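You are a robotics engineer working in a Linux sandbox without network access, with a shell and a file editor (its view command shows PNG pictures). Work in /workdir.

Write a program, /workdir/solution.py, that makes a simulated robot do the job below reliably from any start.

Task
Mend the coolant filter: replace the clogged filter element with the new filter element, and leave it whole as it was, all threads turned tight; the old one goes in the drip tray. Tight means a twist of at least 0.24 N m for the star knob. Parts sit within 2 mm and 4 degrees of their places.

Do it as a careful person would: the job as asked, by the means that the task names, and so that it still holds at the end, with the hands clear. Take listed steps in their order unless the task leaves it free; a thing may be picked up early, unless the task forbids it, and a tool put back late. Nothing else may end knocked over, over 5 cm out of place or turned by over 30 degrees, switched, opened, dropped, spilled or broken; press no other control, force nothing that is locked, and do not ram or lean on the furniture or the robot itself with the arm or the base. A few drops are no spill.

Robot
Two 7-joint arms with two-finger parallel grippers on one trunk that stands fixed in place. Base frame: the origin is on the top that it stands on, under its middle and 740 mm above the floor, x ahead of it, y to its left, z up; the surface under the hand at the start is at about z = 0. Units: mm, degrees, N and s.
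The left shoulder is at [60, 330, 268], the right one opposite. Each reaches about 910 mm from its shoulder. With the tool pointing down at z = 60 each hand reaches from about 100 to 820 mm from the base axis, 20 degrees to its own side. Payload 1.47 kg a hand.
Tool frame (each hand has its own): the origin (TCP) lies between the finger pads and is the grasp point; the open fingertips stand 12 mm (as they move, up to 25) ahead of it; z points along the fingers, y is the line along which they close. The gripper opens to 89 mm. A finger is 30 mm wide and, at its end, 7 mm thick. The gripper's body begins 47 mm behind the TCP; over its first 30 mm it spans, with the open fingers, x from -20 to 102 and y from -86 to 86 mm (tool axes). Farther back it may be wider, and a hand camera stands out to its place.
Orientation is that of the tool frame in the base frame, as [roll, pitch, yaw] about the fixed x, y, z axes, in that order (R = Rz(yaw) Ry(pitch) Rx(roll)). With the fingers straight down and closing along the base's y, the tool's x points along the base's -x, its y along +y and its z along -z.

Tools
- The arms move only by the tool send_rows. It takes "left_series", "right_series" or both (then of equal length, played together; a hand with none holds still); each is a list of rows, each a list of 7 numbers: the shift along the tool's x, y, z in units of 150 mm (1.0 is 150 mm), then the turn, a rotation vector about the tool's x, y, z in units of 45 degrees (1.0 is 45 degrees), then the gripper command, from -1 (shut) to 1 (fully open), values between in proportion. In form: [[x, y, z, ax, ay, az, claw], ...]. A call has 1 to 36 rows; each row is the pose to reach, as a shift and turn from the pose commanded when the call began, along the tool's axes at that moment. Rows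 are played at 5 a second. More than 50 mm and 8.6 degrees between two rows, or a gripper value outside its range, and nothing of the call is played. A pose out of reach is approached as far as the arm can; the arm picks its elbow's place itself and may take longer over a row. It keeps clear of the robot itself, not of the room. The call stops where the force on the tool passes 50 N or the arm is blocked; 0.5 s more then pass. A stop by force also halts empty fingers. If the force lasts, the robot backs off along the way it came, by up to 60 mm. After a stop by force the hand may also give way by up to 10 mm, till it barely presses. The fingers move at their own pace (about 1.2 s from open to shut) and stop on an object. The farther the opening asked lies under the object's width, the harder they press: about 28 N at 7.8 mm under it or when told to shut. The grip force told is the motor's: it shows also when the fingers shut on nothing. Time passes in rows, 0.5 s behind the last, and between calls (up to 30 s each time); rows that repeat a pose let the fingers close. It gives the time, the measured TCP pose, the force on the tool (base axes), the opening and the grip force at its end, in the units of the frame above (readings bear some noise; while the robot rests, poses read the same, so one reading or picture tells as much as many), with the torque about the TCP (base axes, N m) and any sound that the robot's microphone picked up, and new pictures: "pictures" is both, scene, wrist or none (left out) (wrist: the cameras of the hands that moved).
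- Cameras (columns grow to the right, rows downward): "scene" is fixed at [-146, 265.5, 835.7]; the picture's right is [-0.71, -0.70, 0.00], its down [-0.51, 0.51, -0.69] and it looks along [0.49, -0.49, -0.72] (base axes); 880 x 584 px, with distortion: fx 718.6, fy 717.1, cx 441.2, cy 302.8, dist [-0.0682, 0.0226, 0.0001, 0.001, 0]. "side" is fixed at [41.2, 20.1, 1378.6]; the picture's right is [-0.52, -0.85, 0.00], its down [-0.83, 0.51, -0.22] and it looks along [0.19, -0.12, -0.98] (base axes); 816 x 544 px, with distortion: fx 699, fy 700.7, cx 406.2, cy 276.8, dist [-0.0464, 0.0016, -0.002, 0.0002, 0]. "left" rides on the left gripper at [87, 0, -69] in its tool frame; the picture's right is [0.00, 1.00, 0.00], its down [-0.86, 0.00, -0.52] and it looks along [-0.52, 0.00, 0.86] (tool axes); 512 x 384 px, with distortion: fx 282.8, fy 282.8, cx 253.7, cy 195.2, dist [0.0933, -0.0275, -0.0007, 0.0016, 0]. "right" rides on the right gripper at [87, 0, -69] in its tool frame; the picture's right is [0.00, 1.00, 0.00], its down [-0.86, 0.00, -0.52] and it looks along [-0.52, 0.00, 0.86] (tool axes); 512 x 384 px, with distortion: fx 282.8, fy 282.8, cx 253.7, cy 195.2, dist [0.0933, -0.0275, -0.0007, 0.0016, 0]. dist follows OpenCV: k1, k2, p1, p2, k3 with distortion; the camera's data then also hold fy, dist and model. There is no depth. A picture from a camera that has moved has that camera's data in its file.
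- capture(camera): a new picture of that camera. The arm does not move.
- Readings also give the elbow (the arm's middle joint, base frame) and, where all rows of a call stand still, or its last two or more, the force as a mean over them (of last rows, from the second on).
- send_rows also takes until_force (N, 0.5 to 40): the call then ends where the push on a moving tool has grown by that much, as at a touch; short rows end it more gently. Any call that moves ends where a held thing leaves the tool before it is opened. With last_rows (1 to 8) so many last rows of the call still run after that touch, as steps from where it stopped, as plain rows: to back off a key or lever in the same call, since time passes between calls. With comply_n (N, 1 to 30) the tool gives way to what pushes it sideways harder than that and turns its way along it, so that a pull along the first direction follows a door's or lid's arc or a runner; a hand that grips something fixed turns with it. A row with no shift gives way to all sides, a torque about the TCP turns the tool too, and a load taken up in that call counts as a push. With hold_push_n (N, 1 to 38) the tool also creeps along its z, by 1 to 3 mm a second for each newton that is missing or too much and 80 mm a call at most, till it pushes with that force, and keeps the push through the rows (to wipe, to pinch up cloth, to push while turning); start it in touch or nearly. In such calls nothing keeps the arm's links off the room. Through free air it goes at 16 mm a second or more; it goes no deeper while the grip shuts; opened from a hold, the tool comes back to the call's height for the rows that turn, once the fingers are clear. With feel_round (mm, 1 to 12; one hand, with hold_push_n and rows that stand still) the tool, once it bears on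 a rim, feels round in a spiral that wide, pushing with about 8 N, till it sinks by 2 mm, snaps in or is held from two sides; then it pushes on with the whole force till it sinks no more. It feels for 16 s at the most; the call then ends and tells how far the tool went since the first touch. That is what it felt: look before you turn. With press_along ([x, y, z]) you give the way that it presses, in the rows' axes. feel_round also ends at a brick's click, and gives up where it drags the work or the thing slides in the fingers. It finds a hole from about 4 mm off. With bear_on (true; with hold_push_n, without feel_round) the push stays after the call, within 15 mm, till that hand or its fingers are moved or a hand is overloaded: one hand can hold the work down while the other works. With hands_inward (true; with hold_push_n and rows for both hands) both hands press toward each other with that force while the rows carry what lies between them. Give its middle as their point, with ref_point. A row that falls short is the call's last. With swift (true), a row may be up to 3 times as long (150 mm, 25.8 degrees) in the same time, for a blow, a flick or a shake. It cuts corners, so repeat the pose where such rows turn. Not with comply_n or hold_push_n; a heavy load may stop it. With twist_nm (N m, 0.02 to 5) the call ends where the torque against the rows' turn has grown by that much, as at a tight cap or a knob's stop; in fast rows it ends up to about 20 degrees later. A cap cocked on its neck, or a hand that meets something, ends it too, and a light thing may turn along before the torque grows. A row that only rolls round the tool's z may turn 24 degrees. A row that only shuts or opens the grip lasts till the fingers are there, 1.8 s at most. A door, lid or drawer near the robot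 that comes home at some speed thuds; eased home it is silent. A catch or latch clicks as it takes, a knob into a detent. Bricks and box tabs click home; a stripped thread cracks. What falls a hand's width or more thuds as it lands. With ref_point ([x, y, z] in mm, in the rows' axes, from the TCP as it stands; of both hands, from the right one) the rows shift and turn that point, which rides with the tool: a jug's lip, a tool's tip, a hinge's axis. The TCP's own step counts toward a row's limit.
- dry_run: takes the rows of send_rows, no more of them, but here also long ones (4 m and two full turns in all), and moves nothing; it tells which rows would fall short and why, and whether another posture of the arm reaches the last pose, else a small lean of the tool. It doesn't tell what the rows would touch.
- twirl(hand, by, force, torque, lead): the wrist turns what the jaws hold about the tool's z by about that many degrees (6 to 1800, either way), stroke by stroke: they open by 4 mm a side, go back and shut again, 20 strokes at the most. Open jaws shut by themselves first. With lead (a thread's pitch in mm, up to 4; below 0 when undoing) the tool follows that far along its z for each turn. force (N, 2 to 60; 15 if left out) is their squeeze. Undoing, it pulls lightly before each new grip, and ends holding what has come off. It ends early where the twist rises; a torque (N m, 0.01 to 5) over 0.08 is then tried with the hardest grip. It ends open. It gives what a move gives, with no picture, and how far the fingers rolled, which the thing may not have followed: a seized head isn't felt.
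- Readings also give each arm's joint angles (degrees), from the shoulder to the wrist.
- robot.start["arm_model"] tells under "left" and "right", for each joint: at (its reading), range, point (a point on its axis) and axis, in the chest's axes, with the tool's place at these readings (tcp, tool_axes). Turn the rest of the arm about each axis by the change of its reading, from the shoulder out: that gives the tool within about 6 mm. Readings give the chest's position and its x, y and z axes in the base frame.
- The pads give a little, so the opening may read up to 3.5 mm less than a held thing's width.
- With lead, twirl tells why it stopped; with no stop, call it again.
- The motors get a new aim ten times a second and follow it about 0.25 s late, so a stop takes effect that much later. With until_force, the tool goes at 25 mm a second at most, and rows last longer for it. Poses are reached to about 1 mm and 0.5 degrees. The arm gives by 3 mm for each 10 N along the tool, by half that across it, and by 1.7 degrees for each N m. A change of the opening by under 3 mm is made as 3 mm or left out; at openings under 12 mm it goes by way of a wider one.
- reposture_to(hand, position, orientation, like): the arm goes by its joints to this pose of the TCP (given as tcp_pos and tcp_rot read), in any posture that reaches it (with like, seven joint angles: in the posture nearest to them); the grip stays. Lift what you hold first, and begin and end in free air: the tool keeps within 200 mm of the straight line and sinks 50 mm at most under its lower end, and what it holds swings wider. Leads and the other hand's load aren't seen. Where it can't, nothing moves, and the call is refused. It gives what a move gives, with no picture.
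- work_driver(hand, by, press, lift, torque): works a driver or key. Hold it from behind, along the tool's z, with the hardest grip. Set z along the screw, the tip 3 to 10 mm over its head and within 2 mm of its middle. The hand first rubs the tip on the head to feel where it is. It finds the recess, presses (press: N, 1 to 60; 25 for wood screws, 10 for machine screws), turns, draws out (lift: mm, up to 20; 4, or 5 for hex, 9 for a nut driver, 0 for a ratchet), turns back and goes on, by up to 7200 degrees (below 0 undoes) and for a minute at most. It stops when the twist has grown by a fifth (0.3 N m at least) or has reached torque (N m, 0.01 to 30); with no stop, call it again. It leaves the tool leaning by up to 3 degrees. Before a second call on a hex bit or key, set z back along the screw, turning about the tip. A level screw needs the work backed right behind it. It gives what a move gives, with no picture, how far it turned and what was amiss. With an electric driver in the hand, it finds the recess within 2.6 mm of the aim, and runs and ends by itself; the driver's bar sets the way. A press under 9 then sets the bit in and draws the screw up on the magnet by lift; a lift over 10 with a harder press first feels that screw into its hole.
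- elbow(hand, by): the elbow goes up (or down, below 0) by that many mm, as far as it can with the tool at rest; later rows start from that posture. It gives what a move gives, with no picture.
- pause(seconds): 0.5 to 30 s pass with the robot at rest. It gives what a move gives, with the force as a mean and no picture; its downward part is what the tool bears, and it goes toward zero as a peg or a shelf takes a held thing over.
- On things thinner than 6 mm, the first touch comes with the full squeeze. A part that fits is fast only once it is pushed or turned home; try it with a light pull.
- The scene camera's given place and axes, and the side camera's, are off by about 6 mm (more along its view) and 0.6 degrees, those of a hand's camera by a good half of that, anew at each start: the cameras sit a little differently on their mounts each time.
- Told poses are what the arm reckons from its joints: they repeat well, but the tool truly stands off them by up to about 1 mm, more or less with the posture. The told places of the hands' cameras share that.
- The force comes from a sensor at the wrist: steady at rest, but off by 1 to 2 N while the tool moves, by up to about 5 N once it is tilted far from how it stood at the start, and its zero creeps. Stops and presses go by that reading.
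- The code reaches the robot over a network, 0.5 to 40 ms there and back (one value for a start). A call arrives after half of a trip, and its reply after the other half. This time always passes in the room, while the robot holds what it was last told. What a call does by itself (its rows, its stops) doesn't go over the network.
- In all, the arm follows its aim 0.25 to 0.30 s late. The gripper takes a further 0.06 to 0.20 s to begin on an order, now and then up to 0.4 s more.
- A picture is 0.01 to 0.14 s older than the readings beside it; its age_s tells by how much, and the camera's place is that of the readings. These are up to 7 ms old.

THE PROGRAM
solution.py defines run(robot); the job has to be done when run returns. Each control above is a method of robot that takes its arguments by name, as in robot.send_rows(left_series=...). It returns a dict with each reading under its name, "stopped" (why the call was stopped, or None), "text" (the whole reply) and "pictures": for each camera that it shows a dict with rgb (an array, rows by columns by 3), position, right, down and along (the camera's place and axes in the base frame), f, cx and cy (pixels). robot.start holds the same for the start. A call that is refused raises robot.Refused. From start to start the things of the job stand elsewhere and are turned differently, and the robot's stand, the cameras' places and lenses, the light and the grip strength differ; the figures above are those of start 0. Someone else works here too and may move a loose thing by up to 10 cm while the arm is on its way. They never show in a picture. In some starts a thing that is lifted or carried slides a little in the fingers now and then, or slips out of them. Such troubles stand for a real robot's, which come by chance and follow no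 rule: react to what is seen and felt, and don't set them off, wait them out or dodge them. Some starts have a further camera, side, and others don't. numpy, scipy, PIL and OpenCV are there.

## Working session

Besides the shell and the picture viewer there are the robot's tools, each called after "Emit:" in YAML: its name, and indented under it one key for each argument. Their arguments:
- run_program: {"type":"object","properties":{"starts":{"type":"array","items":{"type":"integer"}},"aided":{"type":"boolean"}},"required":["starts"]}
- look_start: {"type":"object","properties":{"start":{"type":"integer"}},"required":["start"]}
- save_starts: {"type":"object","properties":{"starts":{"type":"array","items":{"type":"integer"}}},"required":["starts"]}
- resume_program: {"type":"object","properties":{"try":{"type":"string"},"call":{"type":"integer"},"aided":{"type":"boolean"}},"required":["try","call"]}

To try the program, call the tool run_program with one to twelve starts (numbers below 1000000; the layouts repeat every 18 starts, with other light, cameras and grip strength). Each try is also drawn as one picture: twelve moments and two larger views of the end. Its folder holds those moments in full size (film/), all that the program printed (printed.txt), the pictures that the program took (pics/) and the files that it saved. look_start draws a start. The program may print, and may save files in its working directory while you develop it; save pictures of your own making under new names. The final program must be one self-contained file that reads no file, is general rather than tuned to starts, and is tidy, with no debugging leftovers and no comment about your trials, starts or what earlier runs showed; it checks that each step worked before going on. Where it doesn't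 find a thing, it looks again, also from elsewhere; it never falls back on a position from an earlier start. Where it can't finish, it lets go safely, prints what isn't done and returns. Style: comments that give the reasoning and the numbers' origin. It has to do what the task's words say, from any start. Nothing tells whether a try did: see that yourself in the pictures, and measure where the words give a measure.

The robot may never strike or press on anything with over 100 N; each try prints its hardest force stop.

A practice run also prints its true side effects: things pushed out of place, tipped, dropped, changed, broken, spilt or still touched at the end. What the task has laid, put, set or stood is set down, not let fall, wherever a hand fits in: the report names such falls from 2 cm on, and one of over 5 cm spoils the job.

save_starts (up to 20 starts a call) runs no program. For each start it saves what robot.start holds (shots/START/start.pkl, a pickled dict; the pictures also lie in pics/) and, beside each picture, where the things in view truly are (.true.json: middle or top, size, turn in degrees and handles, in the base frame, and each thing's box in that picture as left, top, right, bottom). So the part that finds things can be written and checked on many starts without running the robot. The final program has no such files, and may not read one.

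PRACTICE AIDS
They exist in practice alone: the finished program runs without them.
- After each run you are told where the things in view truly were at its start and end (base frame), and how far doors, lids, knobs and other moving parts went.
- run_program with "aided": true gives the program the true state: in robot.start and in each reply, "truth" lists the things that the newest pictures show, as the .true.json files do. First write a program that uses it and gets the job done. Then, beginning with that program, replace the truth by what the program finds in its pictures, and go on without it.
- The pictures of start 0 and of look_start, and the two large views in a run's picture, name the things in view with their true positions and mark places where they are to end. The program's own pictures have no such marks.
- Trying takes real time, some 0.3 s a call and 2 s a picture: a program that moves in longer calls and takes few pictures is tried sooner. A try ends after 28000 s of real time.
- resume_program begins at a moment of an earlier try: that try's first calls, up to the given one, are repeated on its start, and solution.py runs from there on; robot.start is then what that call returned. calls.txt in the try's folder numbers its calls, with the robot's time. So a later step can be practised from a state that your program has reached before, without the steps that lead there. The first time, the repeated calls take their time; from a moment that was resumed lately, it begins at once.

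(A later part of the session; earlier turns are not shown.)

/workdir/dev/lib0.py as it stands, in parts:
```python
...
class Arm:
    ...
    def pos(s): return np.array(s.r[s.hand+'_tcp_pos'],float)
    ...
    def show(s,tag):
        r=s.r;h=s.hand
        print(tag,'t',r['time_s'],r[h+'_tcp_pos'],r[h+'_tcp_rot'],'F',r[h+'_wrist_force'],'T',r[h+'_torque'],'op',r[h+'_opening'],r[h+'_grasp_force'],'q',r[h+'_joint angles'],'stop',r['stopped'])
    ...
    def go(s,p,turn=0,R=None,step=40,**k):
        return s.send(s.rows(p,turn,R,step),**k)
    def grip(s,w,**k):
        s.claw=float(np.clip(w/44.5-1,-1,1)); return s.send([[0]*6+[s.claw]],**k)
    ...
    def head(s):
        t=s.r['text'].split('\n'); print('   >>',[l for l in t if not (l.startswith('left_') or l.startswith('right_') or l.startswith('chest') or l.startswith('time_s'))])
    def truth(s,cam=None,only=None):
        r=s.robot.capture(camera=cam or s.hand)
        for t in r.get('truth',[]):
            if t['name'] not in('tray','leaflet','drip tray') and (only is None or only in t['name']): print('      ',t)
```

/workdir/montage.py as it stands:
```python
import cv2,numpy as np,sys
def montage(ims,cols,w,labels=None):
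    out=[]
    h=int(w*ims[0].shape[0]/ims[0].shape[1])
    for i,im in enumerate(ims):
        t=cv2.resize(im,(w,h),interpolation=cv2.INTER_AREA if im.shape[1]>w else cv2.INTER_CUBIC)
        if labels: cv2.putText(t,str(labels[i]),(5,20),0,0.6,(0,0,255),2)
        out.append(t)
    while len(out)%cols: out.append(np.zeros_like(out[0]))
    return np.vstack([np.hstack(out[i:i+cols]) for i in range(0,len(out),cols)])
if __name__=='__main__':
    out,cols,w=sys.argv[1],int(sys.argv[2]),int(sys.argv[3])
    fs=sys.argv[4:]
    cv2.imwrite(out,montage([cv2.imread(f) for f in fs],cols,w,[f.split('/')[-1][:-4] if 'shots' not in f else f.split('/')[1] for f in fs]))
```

```bash
cd /workdir && grep -v "^      " runs/004_start0/printed.txt | cut -c1-250; ls runs/004_start0/pics/*right.png | xargs -n1 basename | tr '\n' ' '; python3 - <<'E'
import glob,cv2,json
from montage import montage
fs=sorted(glob.glob('runs/004_start0/pics/*_right.png'))
keep=[];last=None
for f in fs:
    p=json.load(open(f[:-3]+'json'))['position']
    if p!=last: keep.append(f)
    last=p
keep=keep[-16:]
cv2.imwrite('v/a.png',montage([cv2.imread(f) for f in keep],4,512,[f[-13:-10] for f in keep]))
E
```

```text
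a t 198.7 [180.1, -9.1, 219.7] [180.0, 0.2, 90.4] F [0.2, -0.1, -0.5] T [0.01, 0.02, -0.01] op 34.4 27.9 q [40.9, -26.9, 25.7, 141.5, 12.6, 63.9, -32.0] stop None
down t 206.7 [300.4, 100.5, 32.1] [179.7, 0.2, 90.4] F [0.3, -0.2, 0.3] T [0.06, 0.01, -0.01] op 34.4 27.6 q [-52.7, -61.9, 104.2, 117.7, 69.5, 65.6, -72.7] stop stopped in row 8 (right hand): the force on the tool changed by as much as was asked; th
   >> ["right joints allow a turn about the tool's z of: [10.0, -140.0]", "stopped in row 8 (right hand): the force on the tool changed by as much as was asked; the commanded pose now lies on the row's line, as far along as the tool got"]
collar t 217.2 [179.4, -10.1, 138.9] [179.9, -0.3, 90.4] F [-0.1, -0.3, -0.1] T [0.05, -0.01, -0.02] op 22.0 27.8 q [-10.2, -63.3, 70.5, 145.3, 59.5, 78.2, -67.5] stop None
down t 225.1 [230.2, 130.6, 27.2] [-180.0, -0.1, 90.5] F [0.4, 0.1, 0.4] T [0.01, 0.05, -0.01] op 22.0 27.6 q [-49.3, -48.8, 114.4, 119.4, 58.6, 53.5, -59.4] stop stopped in row 9 (right hand): the force on the tool changed by as much as was asked; t
   >> ["right joints allow a turn about the tool's z of: [0.0, -150.0]", "stopped in row 9 (right hand): the force on the tool changed by as much as was asked; the commanded pose now lies on the row's line, as far along as the tool got"]
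housing t 235.9 [180.0, -9.4, 112.4] [180.0, 0.0, 90.5] F [-0.3, 0.0, 0.0] T [0.01, 0.0, -0.02] op 58.0 27.8 q [-4.0, -43.8, 72.7, 148.5, 50.0, 59.4, -59.1] stop None
lift t 237.5 [180.0, -9.7, 150.0] [180.0, 0.0, 90.5] F [-0.3, 0.1, -1.8] T [-0.02, -0.05, -0.02] op 58.0 27.0 q [-0.8, -45.9, 65.2, 146.1, 45.7, 65.8, -57.5] stop None
down t 247.2 [329.8, -129.8, 82.2] [179.8, 0.0, 90.5] F [-0.3, -0.1, 0.1] T [0.01, -0.04, -0.01] op 58.0 27.6 q [-19.8, -18.5, 59.5, 154.2, 26.1, 38.2, -73.1] stop stopped in row 8 (right hand): the force on the tool changed by as much as was asked; 
   >> ["right joints allow a turn about the tool's z of: [280.0, -110.0]", "stopped in row 8 (right hand): the force on the tool changed by as much as was asked; the commanded pose now lies on the row's line, as far along as the tool got"]
028_right.png 036_right.png 037_right.png 041_right.png 042_right.png 045_right.png 046_right.png 047_right.png 053_right.png 054_right.png 059_right.png 060_right.png 062_right.png 063_right.png 064_right.png 065_right.png 067_right.png 073_right.png 074_right.png 076_right.png 078_right.png 079_right.png 080_right.png 081_right.png 082_right.png 083_right.png 
```

View /workdir/v/a.png

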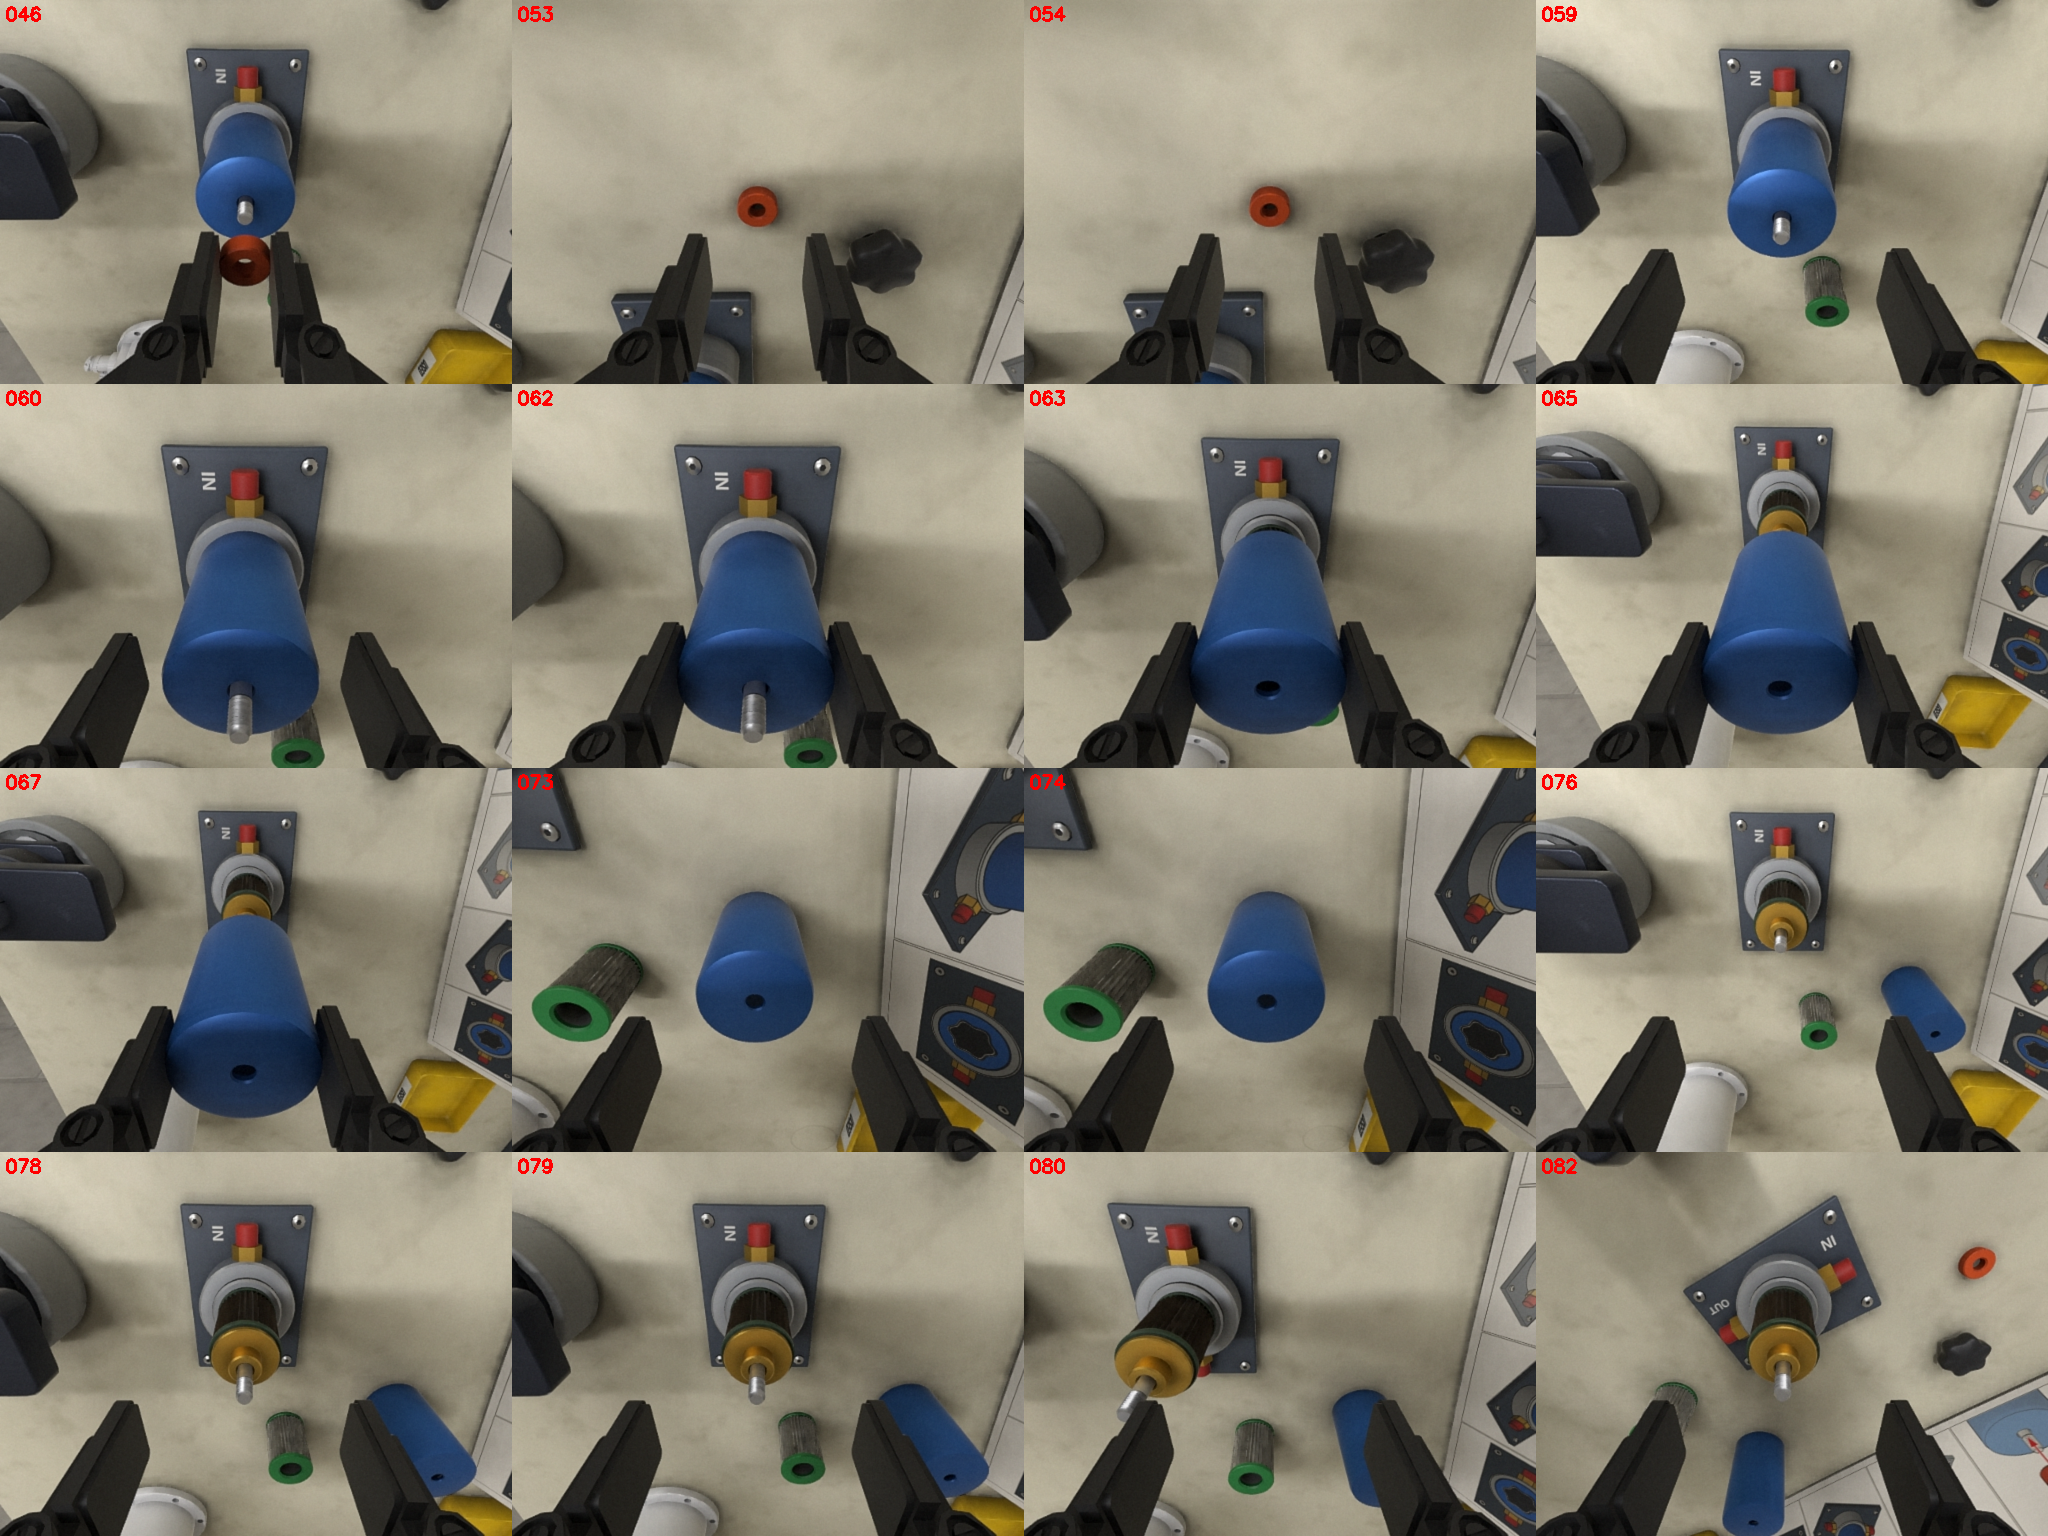

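```bash
cd /workdir && tail -3 runs/004_start0/calls.txt; cat dev/lib0.py > solution.py && cat >> solution.py <<'E'

def park(a,p,z0,w):
    a.go([a.pos[0],a.pos[1],max(a.pos[2],200)])
    a.go([p[0],p[1],a.pos[2]]); a.go([p[0],p[1],z0+8])
    a.go([p[0],p[1],z0-6],step=1.5,until_force=3); a.show('down'); a.head()
    a.grip(w); a.go([p[0],p[1],z0+40],pictures='wrist'); a.truth()
    a.go([p[0],p[1],220])

def run(robot):
    a=Arm(robot,'right'); a.claw=1
    c=np.array([180,-10.])
    a.go([c[0],c[1],165],-80); a.show('a')
    a.grip(36)
    a.go([c[0],c[1],123],step=10,pictures='wrist')
    a.grip(0); a.show('plate'); a.truth(only='plate')
    a.go([c[0],c[1],170],step=8,pictures='wrist'); a.truth(only='plate')
    park(a,[300,20],31,36)
    a.grip(62)
    a.go([c[0],c[1],220]); a.go([c[0],c[1],160],pictures='wrist'); a.go([c[0],c[1],100],step=10,pictures='wrist')
    a.grip(0); a.show('old'); a.truth(only='clog')
    a.go([c[0],c[1],220],step=8,pictures='wrist'); a.show('lift'); a.truth(only='clog')
    a.go([300,-250,230],-60)
    park(a,[481,-351],68,62)
    a.go([300,-250,230],60)
    a.go([c[0],c[1],220],pictures='wrist'); a.go([c[0],c[1],150],pictures='wrist'); 
    a.go([c[0],c[1],110],pictures='wrist')
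    a.go([c[0],c[1],160])
    a.go([c[0]+30,c[1]+40,150],pictures='wrist')
    # rod top by touch
    a.grip(0)
    a.go([c[0],c[1],170]);a.go([c[0],c[1],140],step=1.5,until_force=3); a.show('rodtop')
    a.go([c[0],c[1],200]); a.grip(62)
    n=[221,-162]
    a.go([n[0],n[1],200],-70);a.go([n[0],n[1],110],pictures='wrist');a.go([n[0],n[1],64],step=10,pictures='wrist')
    a.grip(0); a.show('new'); a.truth(only='new')
    a.go([n[0],n[1],215],step=20,pictures='wrist')
    a.go([c[0],c[1],215],70);a.go([c[0],c[1],205],pictures='wrist'); a.truth(only='new')
    a.go([c[0],c[1],95],step=4,until_force=4,pictures='wrist'); a.show('on'); a.head(); a.truth(only='new')
E
```

```text
68 256.4 s capture
69 258.5 s send_rows
70 258.5 s capture
```

Emit:
resume_program:
  try: "004_start0"
  call: 70
  aided: true

```text
start 0: the program ran to its end; ended at 337 s after 54 calls; force stops 0; side effects: cf element is still touched; picture: runs/005_start0/film.png
truly, at the start (base frame, mm): new filter element middle [221.0, -162.0, 28.0], turned 152.0 degrees; filter housing middle [180.0, -10.0, 71.0], turned -90.0 degrees; sealing collar middle [180.0, -10.0, 116.0], turned -90.0 degrees; star knob middle [180.0, -10.0, 132.0], turned -90.0 degrees; tray top [481.0, -351.0, 4.0], turned -94.0 degrees; leaflet middle [499.0, -16.0, 133.0], turned -80.0 degrees; drip tray middle [481.0, -351.0, 15.0], turned -94.0 degrees
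truly, at the end (base frame, mm): new filter element middle [180.0, -10.0, 110.0], turned -138.0 degrees; pressure plate middle [301.0, 20.0, 7.0], turned -90.0 degrees; filter housing middle [330.0, -131.0, 41.0], turned -90.0 degrees; sealing collar middle [231.0, 130.0, 5.0], turned -90.0 degrees; star knob middle [301.0, 100.0, 11.0], turned 0.0 degrees; clogged filter element middle [481.0, -353.0, 32.0], turned -150.0 degrees; tray top [481.0, -351.0, 4.0], turned -94.0 degrees; leaflet middle [499.0, -16.0, 133.0], turned -80.0 degrees
5] [179.9, -0.2, 10.4] F [0.4, 0.4, 0.3] T [0.04, 0.04, -0.03] op 41.5 27.4 q [-46.0, 9.1, 42.5, 138.5, -10.9, 35.0, -5.3] stop stopped in row 7 (right hand): the force on the tool changed by as much as was asked; the commanded pose now lies on the row's line, as far along as the tool got
   >> ["right joints allow a turn about the tool's z of: [180.0, -200.0]", "stopped in row 7 (right hand): the force on the tool changed by as much as was asked; the commanded pose now lies on the row's line, as far along as the tool got"]
       {'name': 'new filter element', 'centre': [221.0, -162.0, 28.0], 'size': [42.0, 42.0, 56.0], 'yaw': 152.0, 'tilt': 0, 'foot_top_z': [0.0, 56.0]}
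       {'name': 'filter housing', 'centre': [330.0, -131.0, 41.0], 'size': [58.0, 58.0, 82.0], 'yaw': -90.0, 'tilt': 0, 'foot_top_z': [0.0, 82.0]}
       {'name': 'clogged filter element', 'centre': [481.0, -353.0, 32.0], 'size': [42.0, 42.0, 56.0], 'yaw': -150.0, 'tilt': 0, 'foot_top_z': [4.0, 60.0]}
rodtop t 316.1 [179.5, -10.3, 152.6] [179.9, 0.1, 70.4] F [0.1, -0.3, 0.6] T [-0.02, 0.04, -0.01] op 0.0 20.0 q [-4.3, -52.0, 66.7, 145.2, 49.9, 70.9, -40.9] stop stopped in row 14 (right hand): the force on the tool changed by as much as was asked; the commanded pose now lies on the row's line, as far along as the tool got
new t 326.7 [221.1, -161.3, 64.2] [-179.8, 0.1, 0.1] F [0.0, 0.4, 0.3] T [-0.05, 0.01, -0.02] op 41.9 26.6 q [16.7, -35.6, 39.7, 173.7, 35.1, 40.6, 22.5] stop None
       {'name': 'new filter element', 'centre': [221.0, -161.0, 28.0], 'size': [42.0, 42.0, 56.0], 'yaw': 152.0, 'tilt': 0, 'foot_top_z': [0.0, 56.0]}
       {'name': 'new filter element', 'centre': [180.0, -11.0, 168.0], 'size': [42.0, 42.0, 56.0], 'yaw': -138.0, 'tilt': 0, 'foot_top_z': [140.0, 196.0]}
on t 336.8 [179.8, -9.6, 146.1] [-179.9, -0.2, 70.6] F [-0.5, 0.2, -0.7] T [-0.06, 0.06, -0.01] op 41.9 26.9 q [31.5, -22.8, 37.6, 149.4, 18.1, 50.2, -15.5] stop stopped in row 17 (right hand): the force on the tool changed by as much as was asked; the commanded pose now lies on the row's line, as far along as the tool got
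   >> ["right joints allow a turn about the tool's z of: [220.0, -170.0]", "stopped in row 17 (right hand): the force on the tool changed by as much as was asked; the commanded pose now lies on the row's line, as far along as the tool got"]
       {'name': 'new filter element', 'centre': [180.0, -10.0, 110.0], 'size': [42.0, 42.0, 56.0], 'yaw': -138.0, 'tilt': 0, 'foot_top_z': [82.0, 138.0]}
```

```bash
cd /workdir && cat > show.py <<'E'
import glob,cv2,json,sys
from montage import montage
d=sys.argv[1]; a=int(sys.argv[2]); b=int(sys.argv[3]); cols=int(sys.argv[4]) if len(sys.argv)>4 else 4; w=int(sys.argv[5]) if len(sys.argv)>5 else 512
fs=sorted(glob.glob(f'runs/{d}/pics/*_right.png'))
keep=[];last=None
for f in fs:
    p=json.load(open(f[:-3]+'json'))['position']
    n=int(f.split('/')[-1].split('_')[0])
    if (last is None or max(abs(x-y) for x,y in zip(p,last))>0.35) and a<=n<=b: keep.append(f)
    last=p
print(len(keep))
cv2.imwrite('v/a.png',montage([cv2.imread(f) for f in keep],cols,w,[f.split('/')[-1].split('_')[0] for f in keep]))
E
grep -v "^      " runs/005_start0/printed.txt | cut -c1-200; grep -E "plate|clog" runs/005_start0/printed.txt | cut -c1-170; python3 show.py 005_start0 84 999
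```

```text
a t 261.1 [180.0, -9.8, 164.9] [180.0, 0.0, 70.2] F [-0.1, -0.1, -0.3] T [0.01, 0.0, -0.02] op 88.3 0.0 q [-2.8, -50.7, 64.2, 144.4, 47.3, 71.3, -39.4] stop None
plate t 265.8 [180.0, -10.2, 122.6] [180.0, 0.1, 70.3] F [-0.2, 0.3, -0.5] T [-0.01, 0.05, -0.01] op 18.0 27.7 q [-5.1, -48.5, 71.7, 147.5, 51.9, 64.4, -40.9] stop None
down t 273.3 [299.9, 20.4, 30.7] [180.0, 0.1, 70.3] F [0.1, 0.2, -0.1] T [0.0, 0.01, -0.02] op 18.0 27.7 q [-53.5, -38.3, 110.5, 134.3, 54.7, 45.4, -53.1] stop stopped in row 8 (right hand): the force
   >> ["right joints allow a turn about the tool's z of: [150.0, -150.0]", "stopped in row 8 (right hand): the force on the tool changed by as much as was asked; the commanded pose now lies on the row
old t 284.5 [179.7, -10.1, 100.4] [-179.6, 0.0, 70.4] F [0.1, 0.2, 0.1] T [-0.02, 0.03, -0.02] op 41.5 27.0 q [-6.2, -44.7, 75.7, 149.0, 53.3, 59.0, -41.1] stop None
lift t 288.1 [179.7, -9.7, 220.3] [-179.9, 0.2, 70.4] F [0.0, 0.1, -1.0] T [-0.02, 0.0, -0.02] op 41.5 27.4 q [-0.8, -50.3, 56.3, 138.7, 40.8, 78.8, -37.2] stop None
down t 297.7 [481.1, -352.1, 68.5] [179.9, -0.2, 10.4] F [0.4, 0.4, 0.3] T [0.04, 0.04, -0.03] op 41.5 27.4 q [-46.0, 9.1, 42.5, 138.5, -10.9, 35.0, -5.3] stop stopped in row 7 (right hand): the force
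   >> ["right joints allow a turn about the tool's z of: [180.0, -200.0]", "stopped in row 7 (right hand): the force on the tool changed by as much as was asked; the commanded pose now lies on the row
rodtop t 316.1 [179.5, -10.3, 152.6] [179.9, 0.1, 70.4] F [0.1, -0.3, 0.6] T [-0.02, 0.04, -0.01] op 0.0 20.0 q [-4.3, -52.0, 66.7, 145.2, 49.9, 70.9, -40.9] stop stopped in row 14 (right hand): the f
new t 326.7 [221.1, -161.3, 64.2] [-179.8, 0.1, 0.1] F [0.0, 0.4, 0.3] T [-0.05, 0.01, -0.02] op 41.9 26.6 q [16.7, -35.6, 39.7, 173.7, 35.1, 40.6, 22.5] stop None
on t 336.8 [179.8, -9.6, 146.1] [-179.9, -0.2, 70.6] F [-0.5, 0.2, -0.7] T [-0.06, 0.06, -0.01] op 41.9 26.9 q [31.5, -22.8, 37.6, 149.4, 18.1, 50.2, -15.5] stop stopped in row 17 (right hand): the fo
   >> ["right joints allow a turn about the tool's z of: [220.0, -170.0]", "stopped in row 17 (right hand): the force on the tool changed by as much as was asked; the commanded pose now lies on the ro
plate t 265.8 [180.0, -10.2, 122.6] [180.0, 0.1, 70.3] F [-0.2, 0.3, -0.5] T [-0.01, 0.05, -0.01] op 18.0 27.7 q [-5.1, -48.5, 71.7, 147.5, 51.9, 64.4, -40.9] stop None
       {'name': 'pressure plate', 'centre': [181.0, -10.0, 99.0], 'size': [38.0, 38.0, 14.0], 'yaw': -90.0, 'tilt': 0, 'foot_top_z': [92.0, 106.0]}
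       {'name': 'pressure plate', 'centre': [181.0, -10.0, 147.0], 'size': [38.0, 38.0, 14.0], 'yaw': -90.0, 'tilt': 0, 'foot_top_z': [140.0, 154.0]}
       {'name': 'pressure plate', 'centre': [301.0, 20.0, 7.0], 'size': [38.0, 38.0, 14.0], 'yaw': -90.0, 'tilt': 0, 'foot_top_z': [0.0, 14.0]}
       {'name': 'clogged filter element', 'centre': [180.0, -10.0, 64.0], 'size': [42.0, 42.0, 56.0], 'yaw': -90.0, 'tilt': 0, 'foot_top_z': [36.0, 92.0]}
       {'name': 'clogged filter element', 'centre': [180.0, -10.0, 64.0], 'size': [42.0, 42.0, 56.0], 'yaw': -90.0, 'tilt': 0, 'foot_top_z': [36.0, 92.0]}
       {'name': 'clogged filter element', 'centre': [180.0, -10.0, 184.0], 'size': [42.0, 42.0, 56.0], 'yaw': -90.0, 'tilt': 0, 'foot_top_z': [156.0, 212.0]}
       {'name': 'clogged filter element', 'centre': [481.0, -353.0, 32.0], 'size': [42.0, 42.0, 56.0], 'yaw': -150.0, 'tilt': 0, 'foot_top_z': [4.0, 60.0]}
18
```

View /workdir/v/a.png

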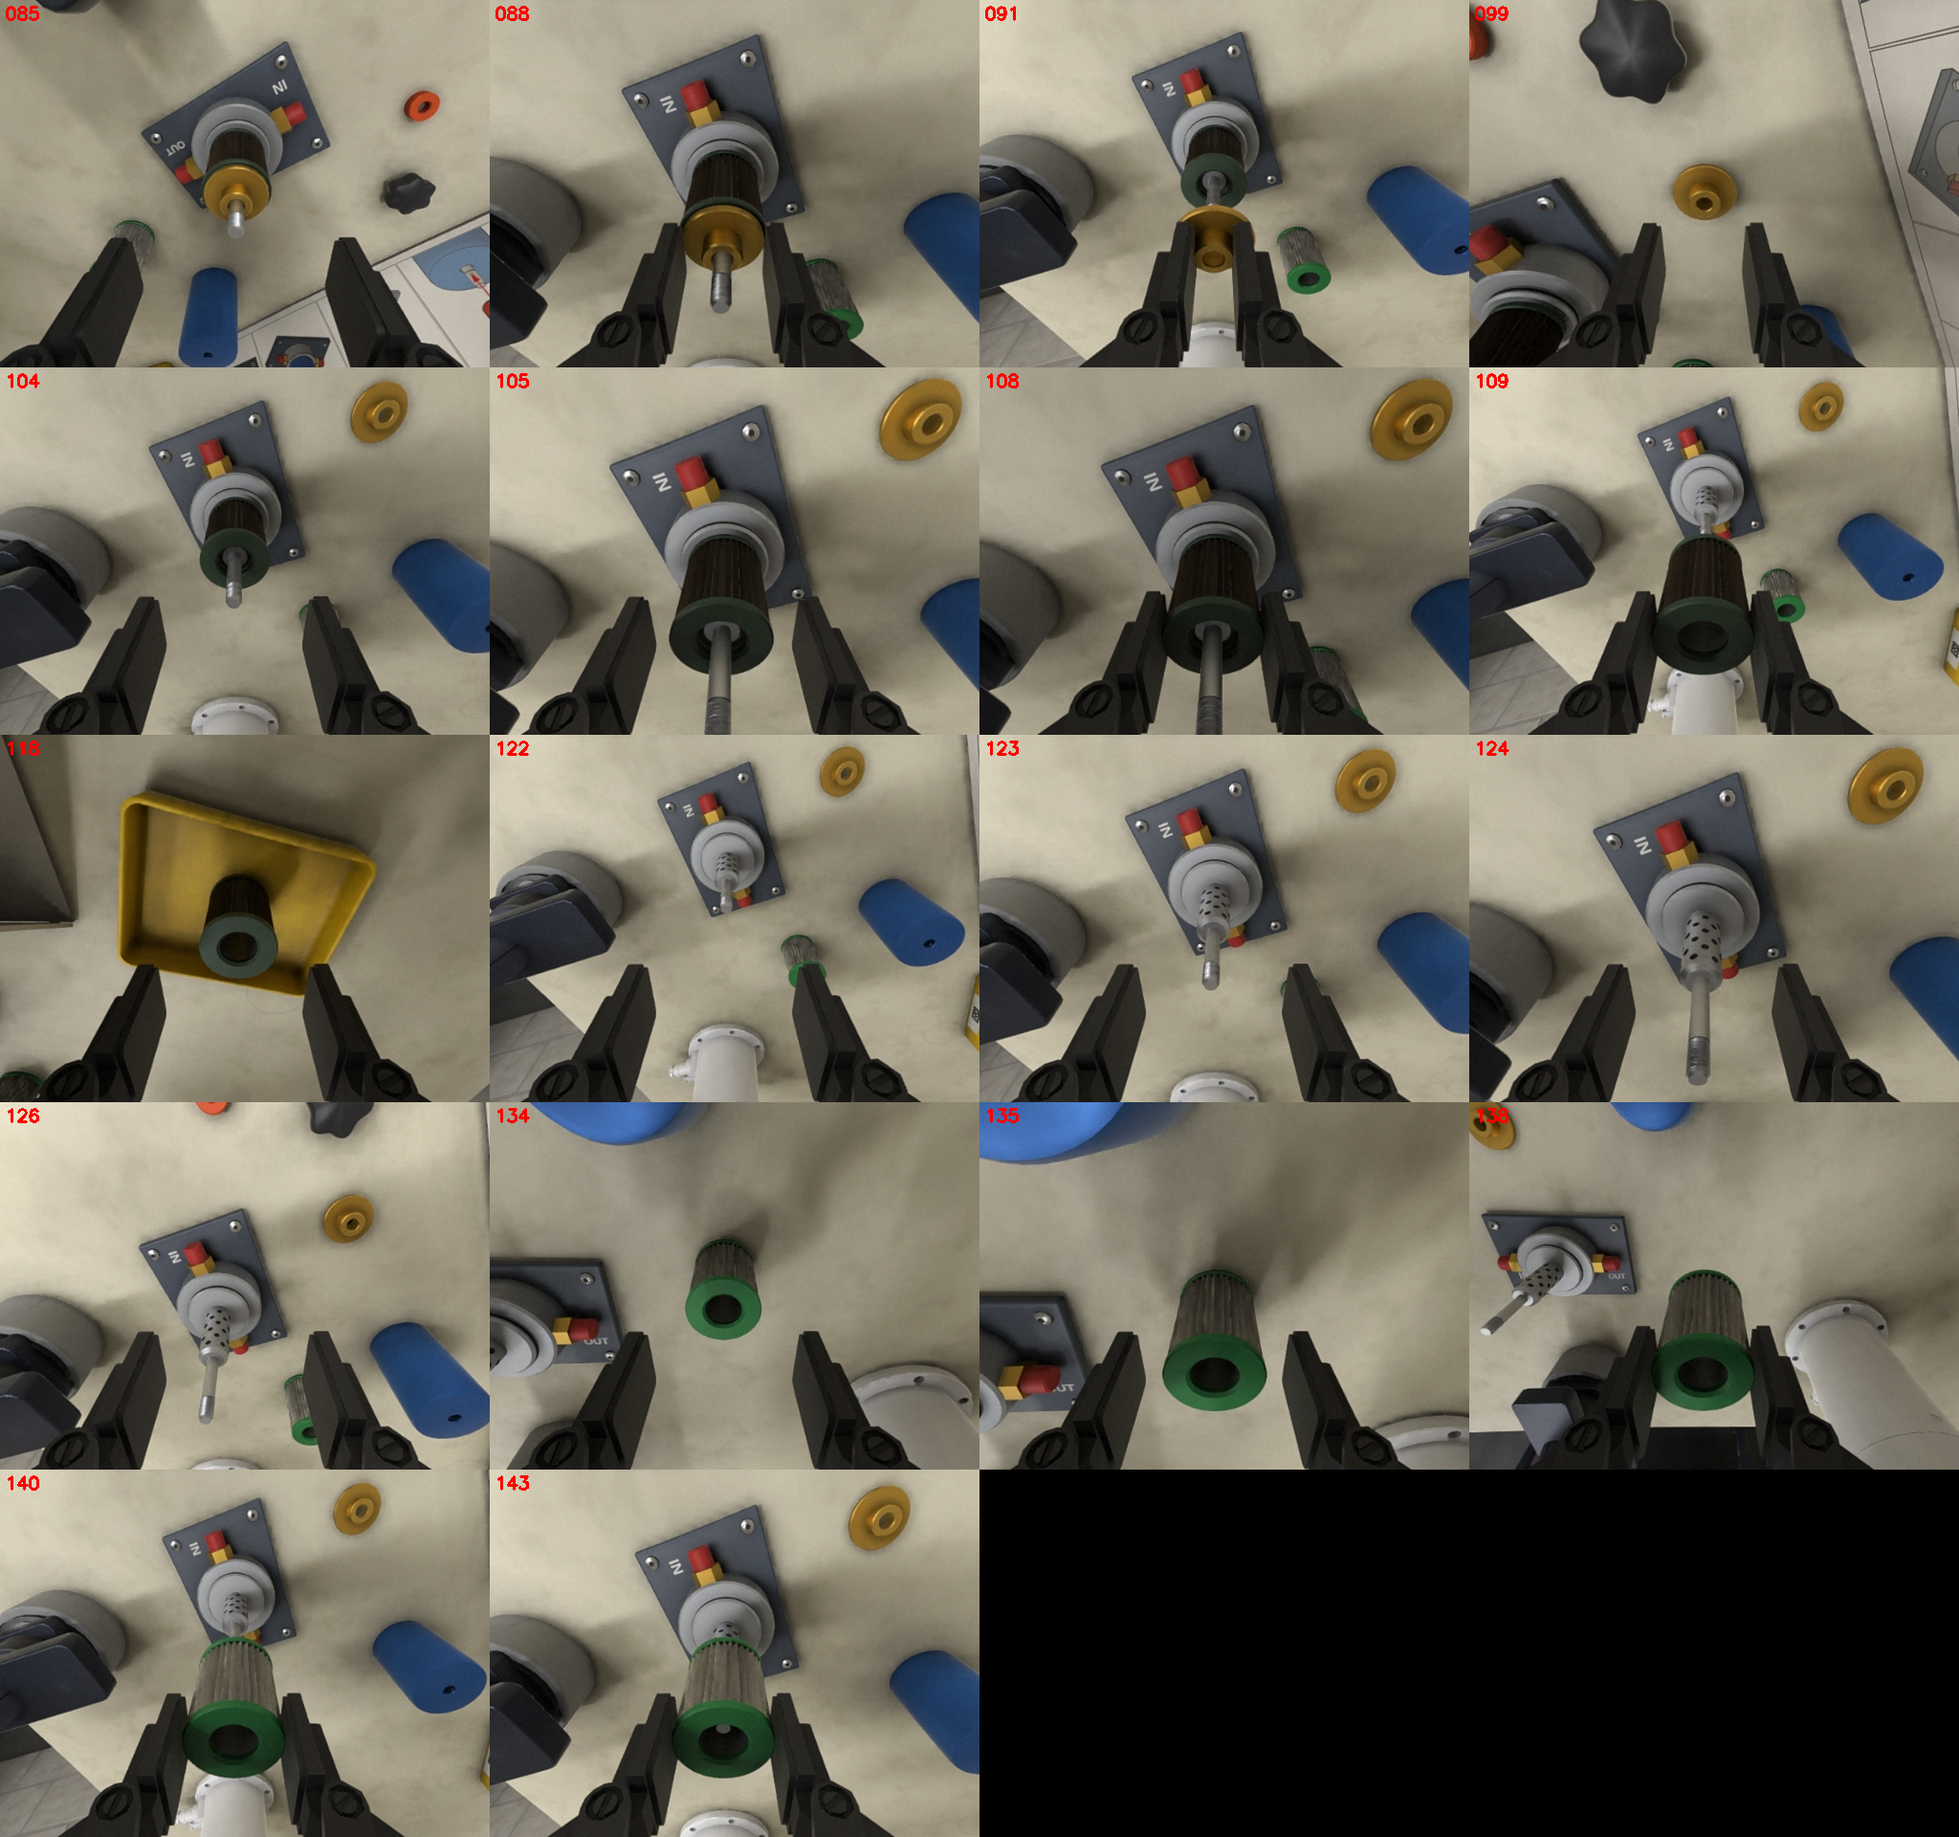

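```bash
cd /workdir && cat > dev/cam.py <<'E'
import numpy as np, cv2, json, pickle, glob
def load(f):
    d=json.load(open(f[:-3]+'json')); d={k:(np.array(v,float) if isinstance(v,list) else v) for k,v in d.items()}
    d['rgb']=cv2.imread(f)[:,:,::-1].copy(); return d
def proj(p,P):
    P=np.asarray(P,float)-p['position']; z=P@p['along']; x=P@p['right']/z; y=P@p['down']/z
    k1,k2,p1,p2,k3=p.get('dist',[0]*5); r2=x*x+y*y; g=1+r2*(k1+r2*(k2+r2*k3))
    return np.stack([p['cx']+p['f']*(x*g+2*p1*x*y+p2*(r2+2*x*x)),p['cy']+p.get('fy',p['f'])*(y*g+p1*(r2+2*y*y)+2*p2*x*y)],-1),z,r2
def truth(s):
    T={}
    for f in glob.glob(f'shots/{s}/pics/*.true.json'):
        for o in json.load(open(f))['things']: T[o['name']]=o
    return T
E
python3 - <<'E'
import sys; sys.path.insert(0,'dev')
from cam import *
from montage import montage
out=[]
for s in range(18):
    T=truth(s); c=np.array(T['filter housing']['centre'][:2]); a=np.radians(T['filter housing']['yaw']+90)
    ex=np.array([np.cos(a),np.sin(a)]); ey=np.array([-np.sin(a),np.cos(a)])
    u,v=np.meshgrid(np.arange(600,-400,-4.),np.arange(800,-900,-4.),indexing='ij')
    P=np.dstack([c[0]+u*ex[0]+v*ey[0],c[1]+u*ex[1]+v*ey[1],0*u])
    ims=[]
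    for cam in('scene','side'):
        p=load(f'shots/{s}/pics/000_{cam}.png'); q,z,r2=proj(p,P); q[(z<0)|(r2>1)]=-9
        im=cv2.remap(p['rgb'][:,:,::-1],q[...,0].astype('f4'),q[...,1].astype('f4'),1)
        ims.append(im)
    im=np.where(ims[0].sum(2,keepdims=True)>0,ims[0],ims[1]).copy()
    for g in range(-800,801,100): cv2.line(im,(int((800-g)/4),0),(int((800-g)/4),250),(0,0,255) if g==0 else (255,255,0),1) if g in(0,-500,-600,-700) else None
    for g in (0,400,500): cv2.line(im,(0,int((600-g)/4)),(425,int((600-g)/4)),(0,0,255) if g==0 else (255,255,0),1)
    out.append(im)
cv2.imwrite('v/a.png',montage(out,4,500,list(range(18))))
E
```

```text
(no output)
```

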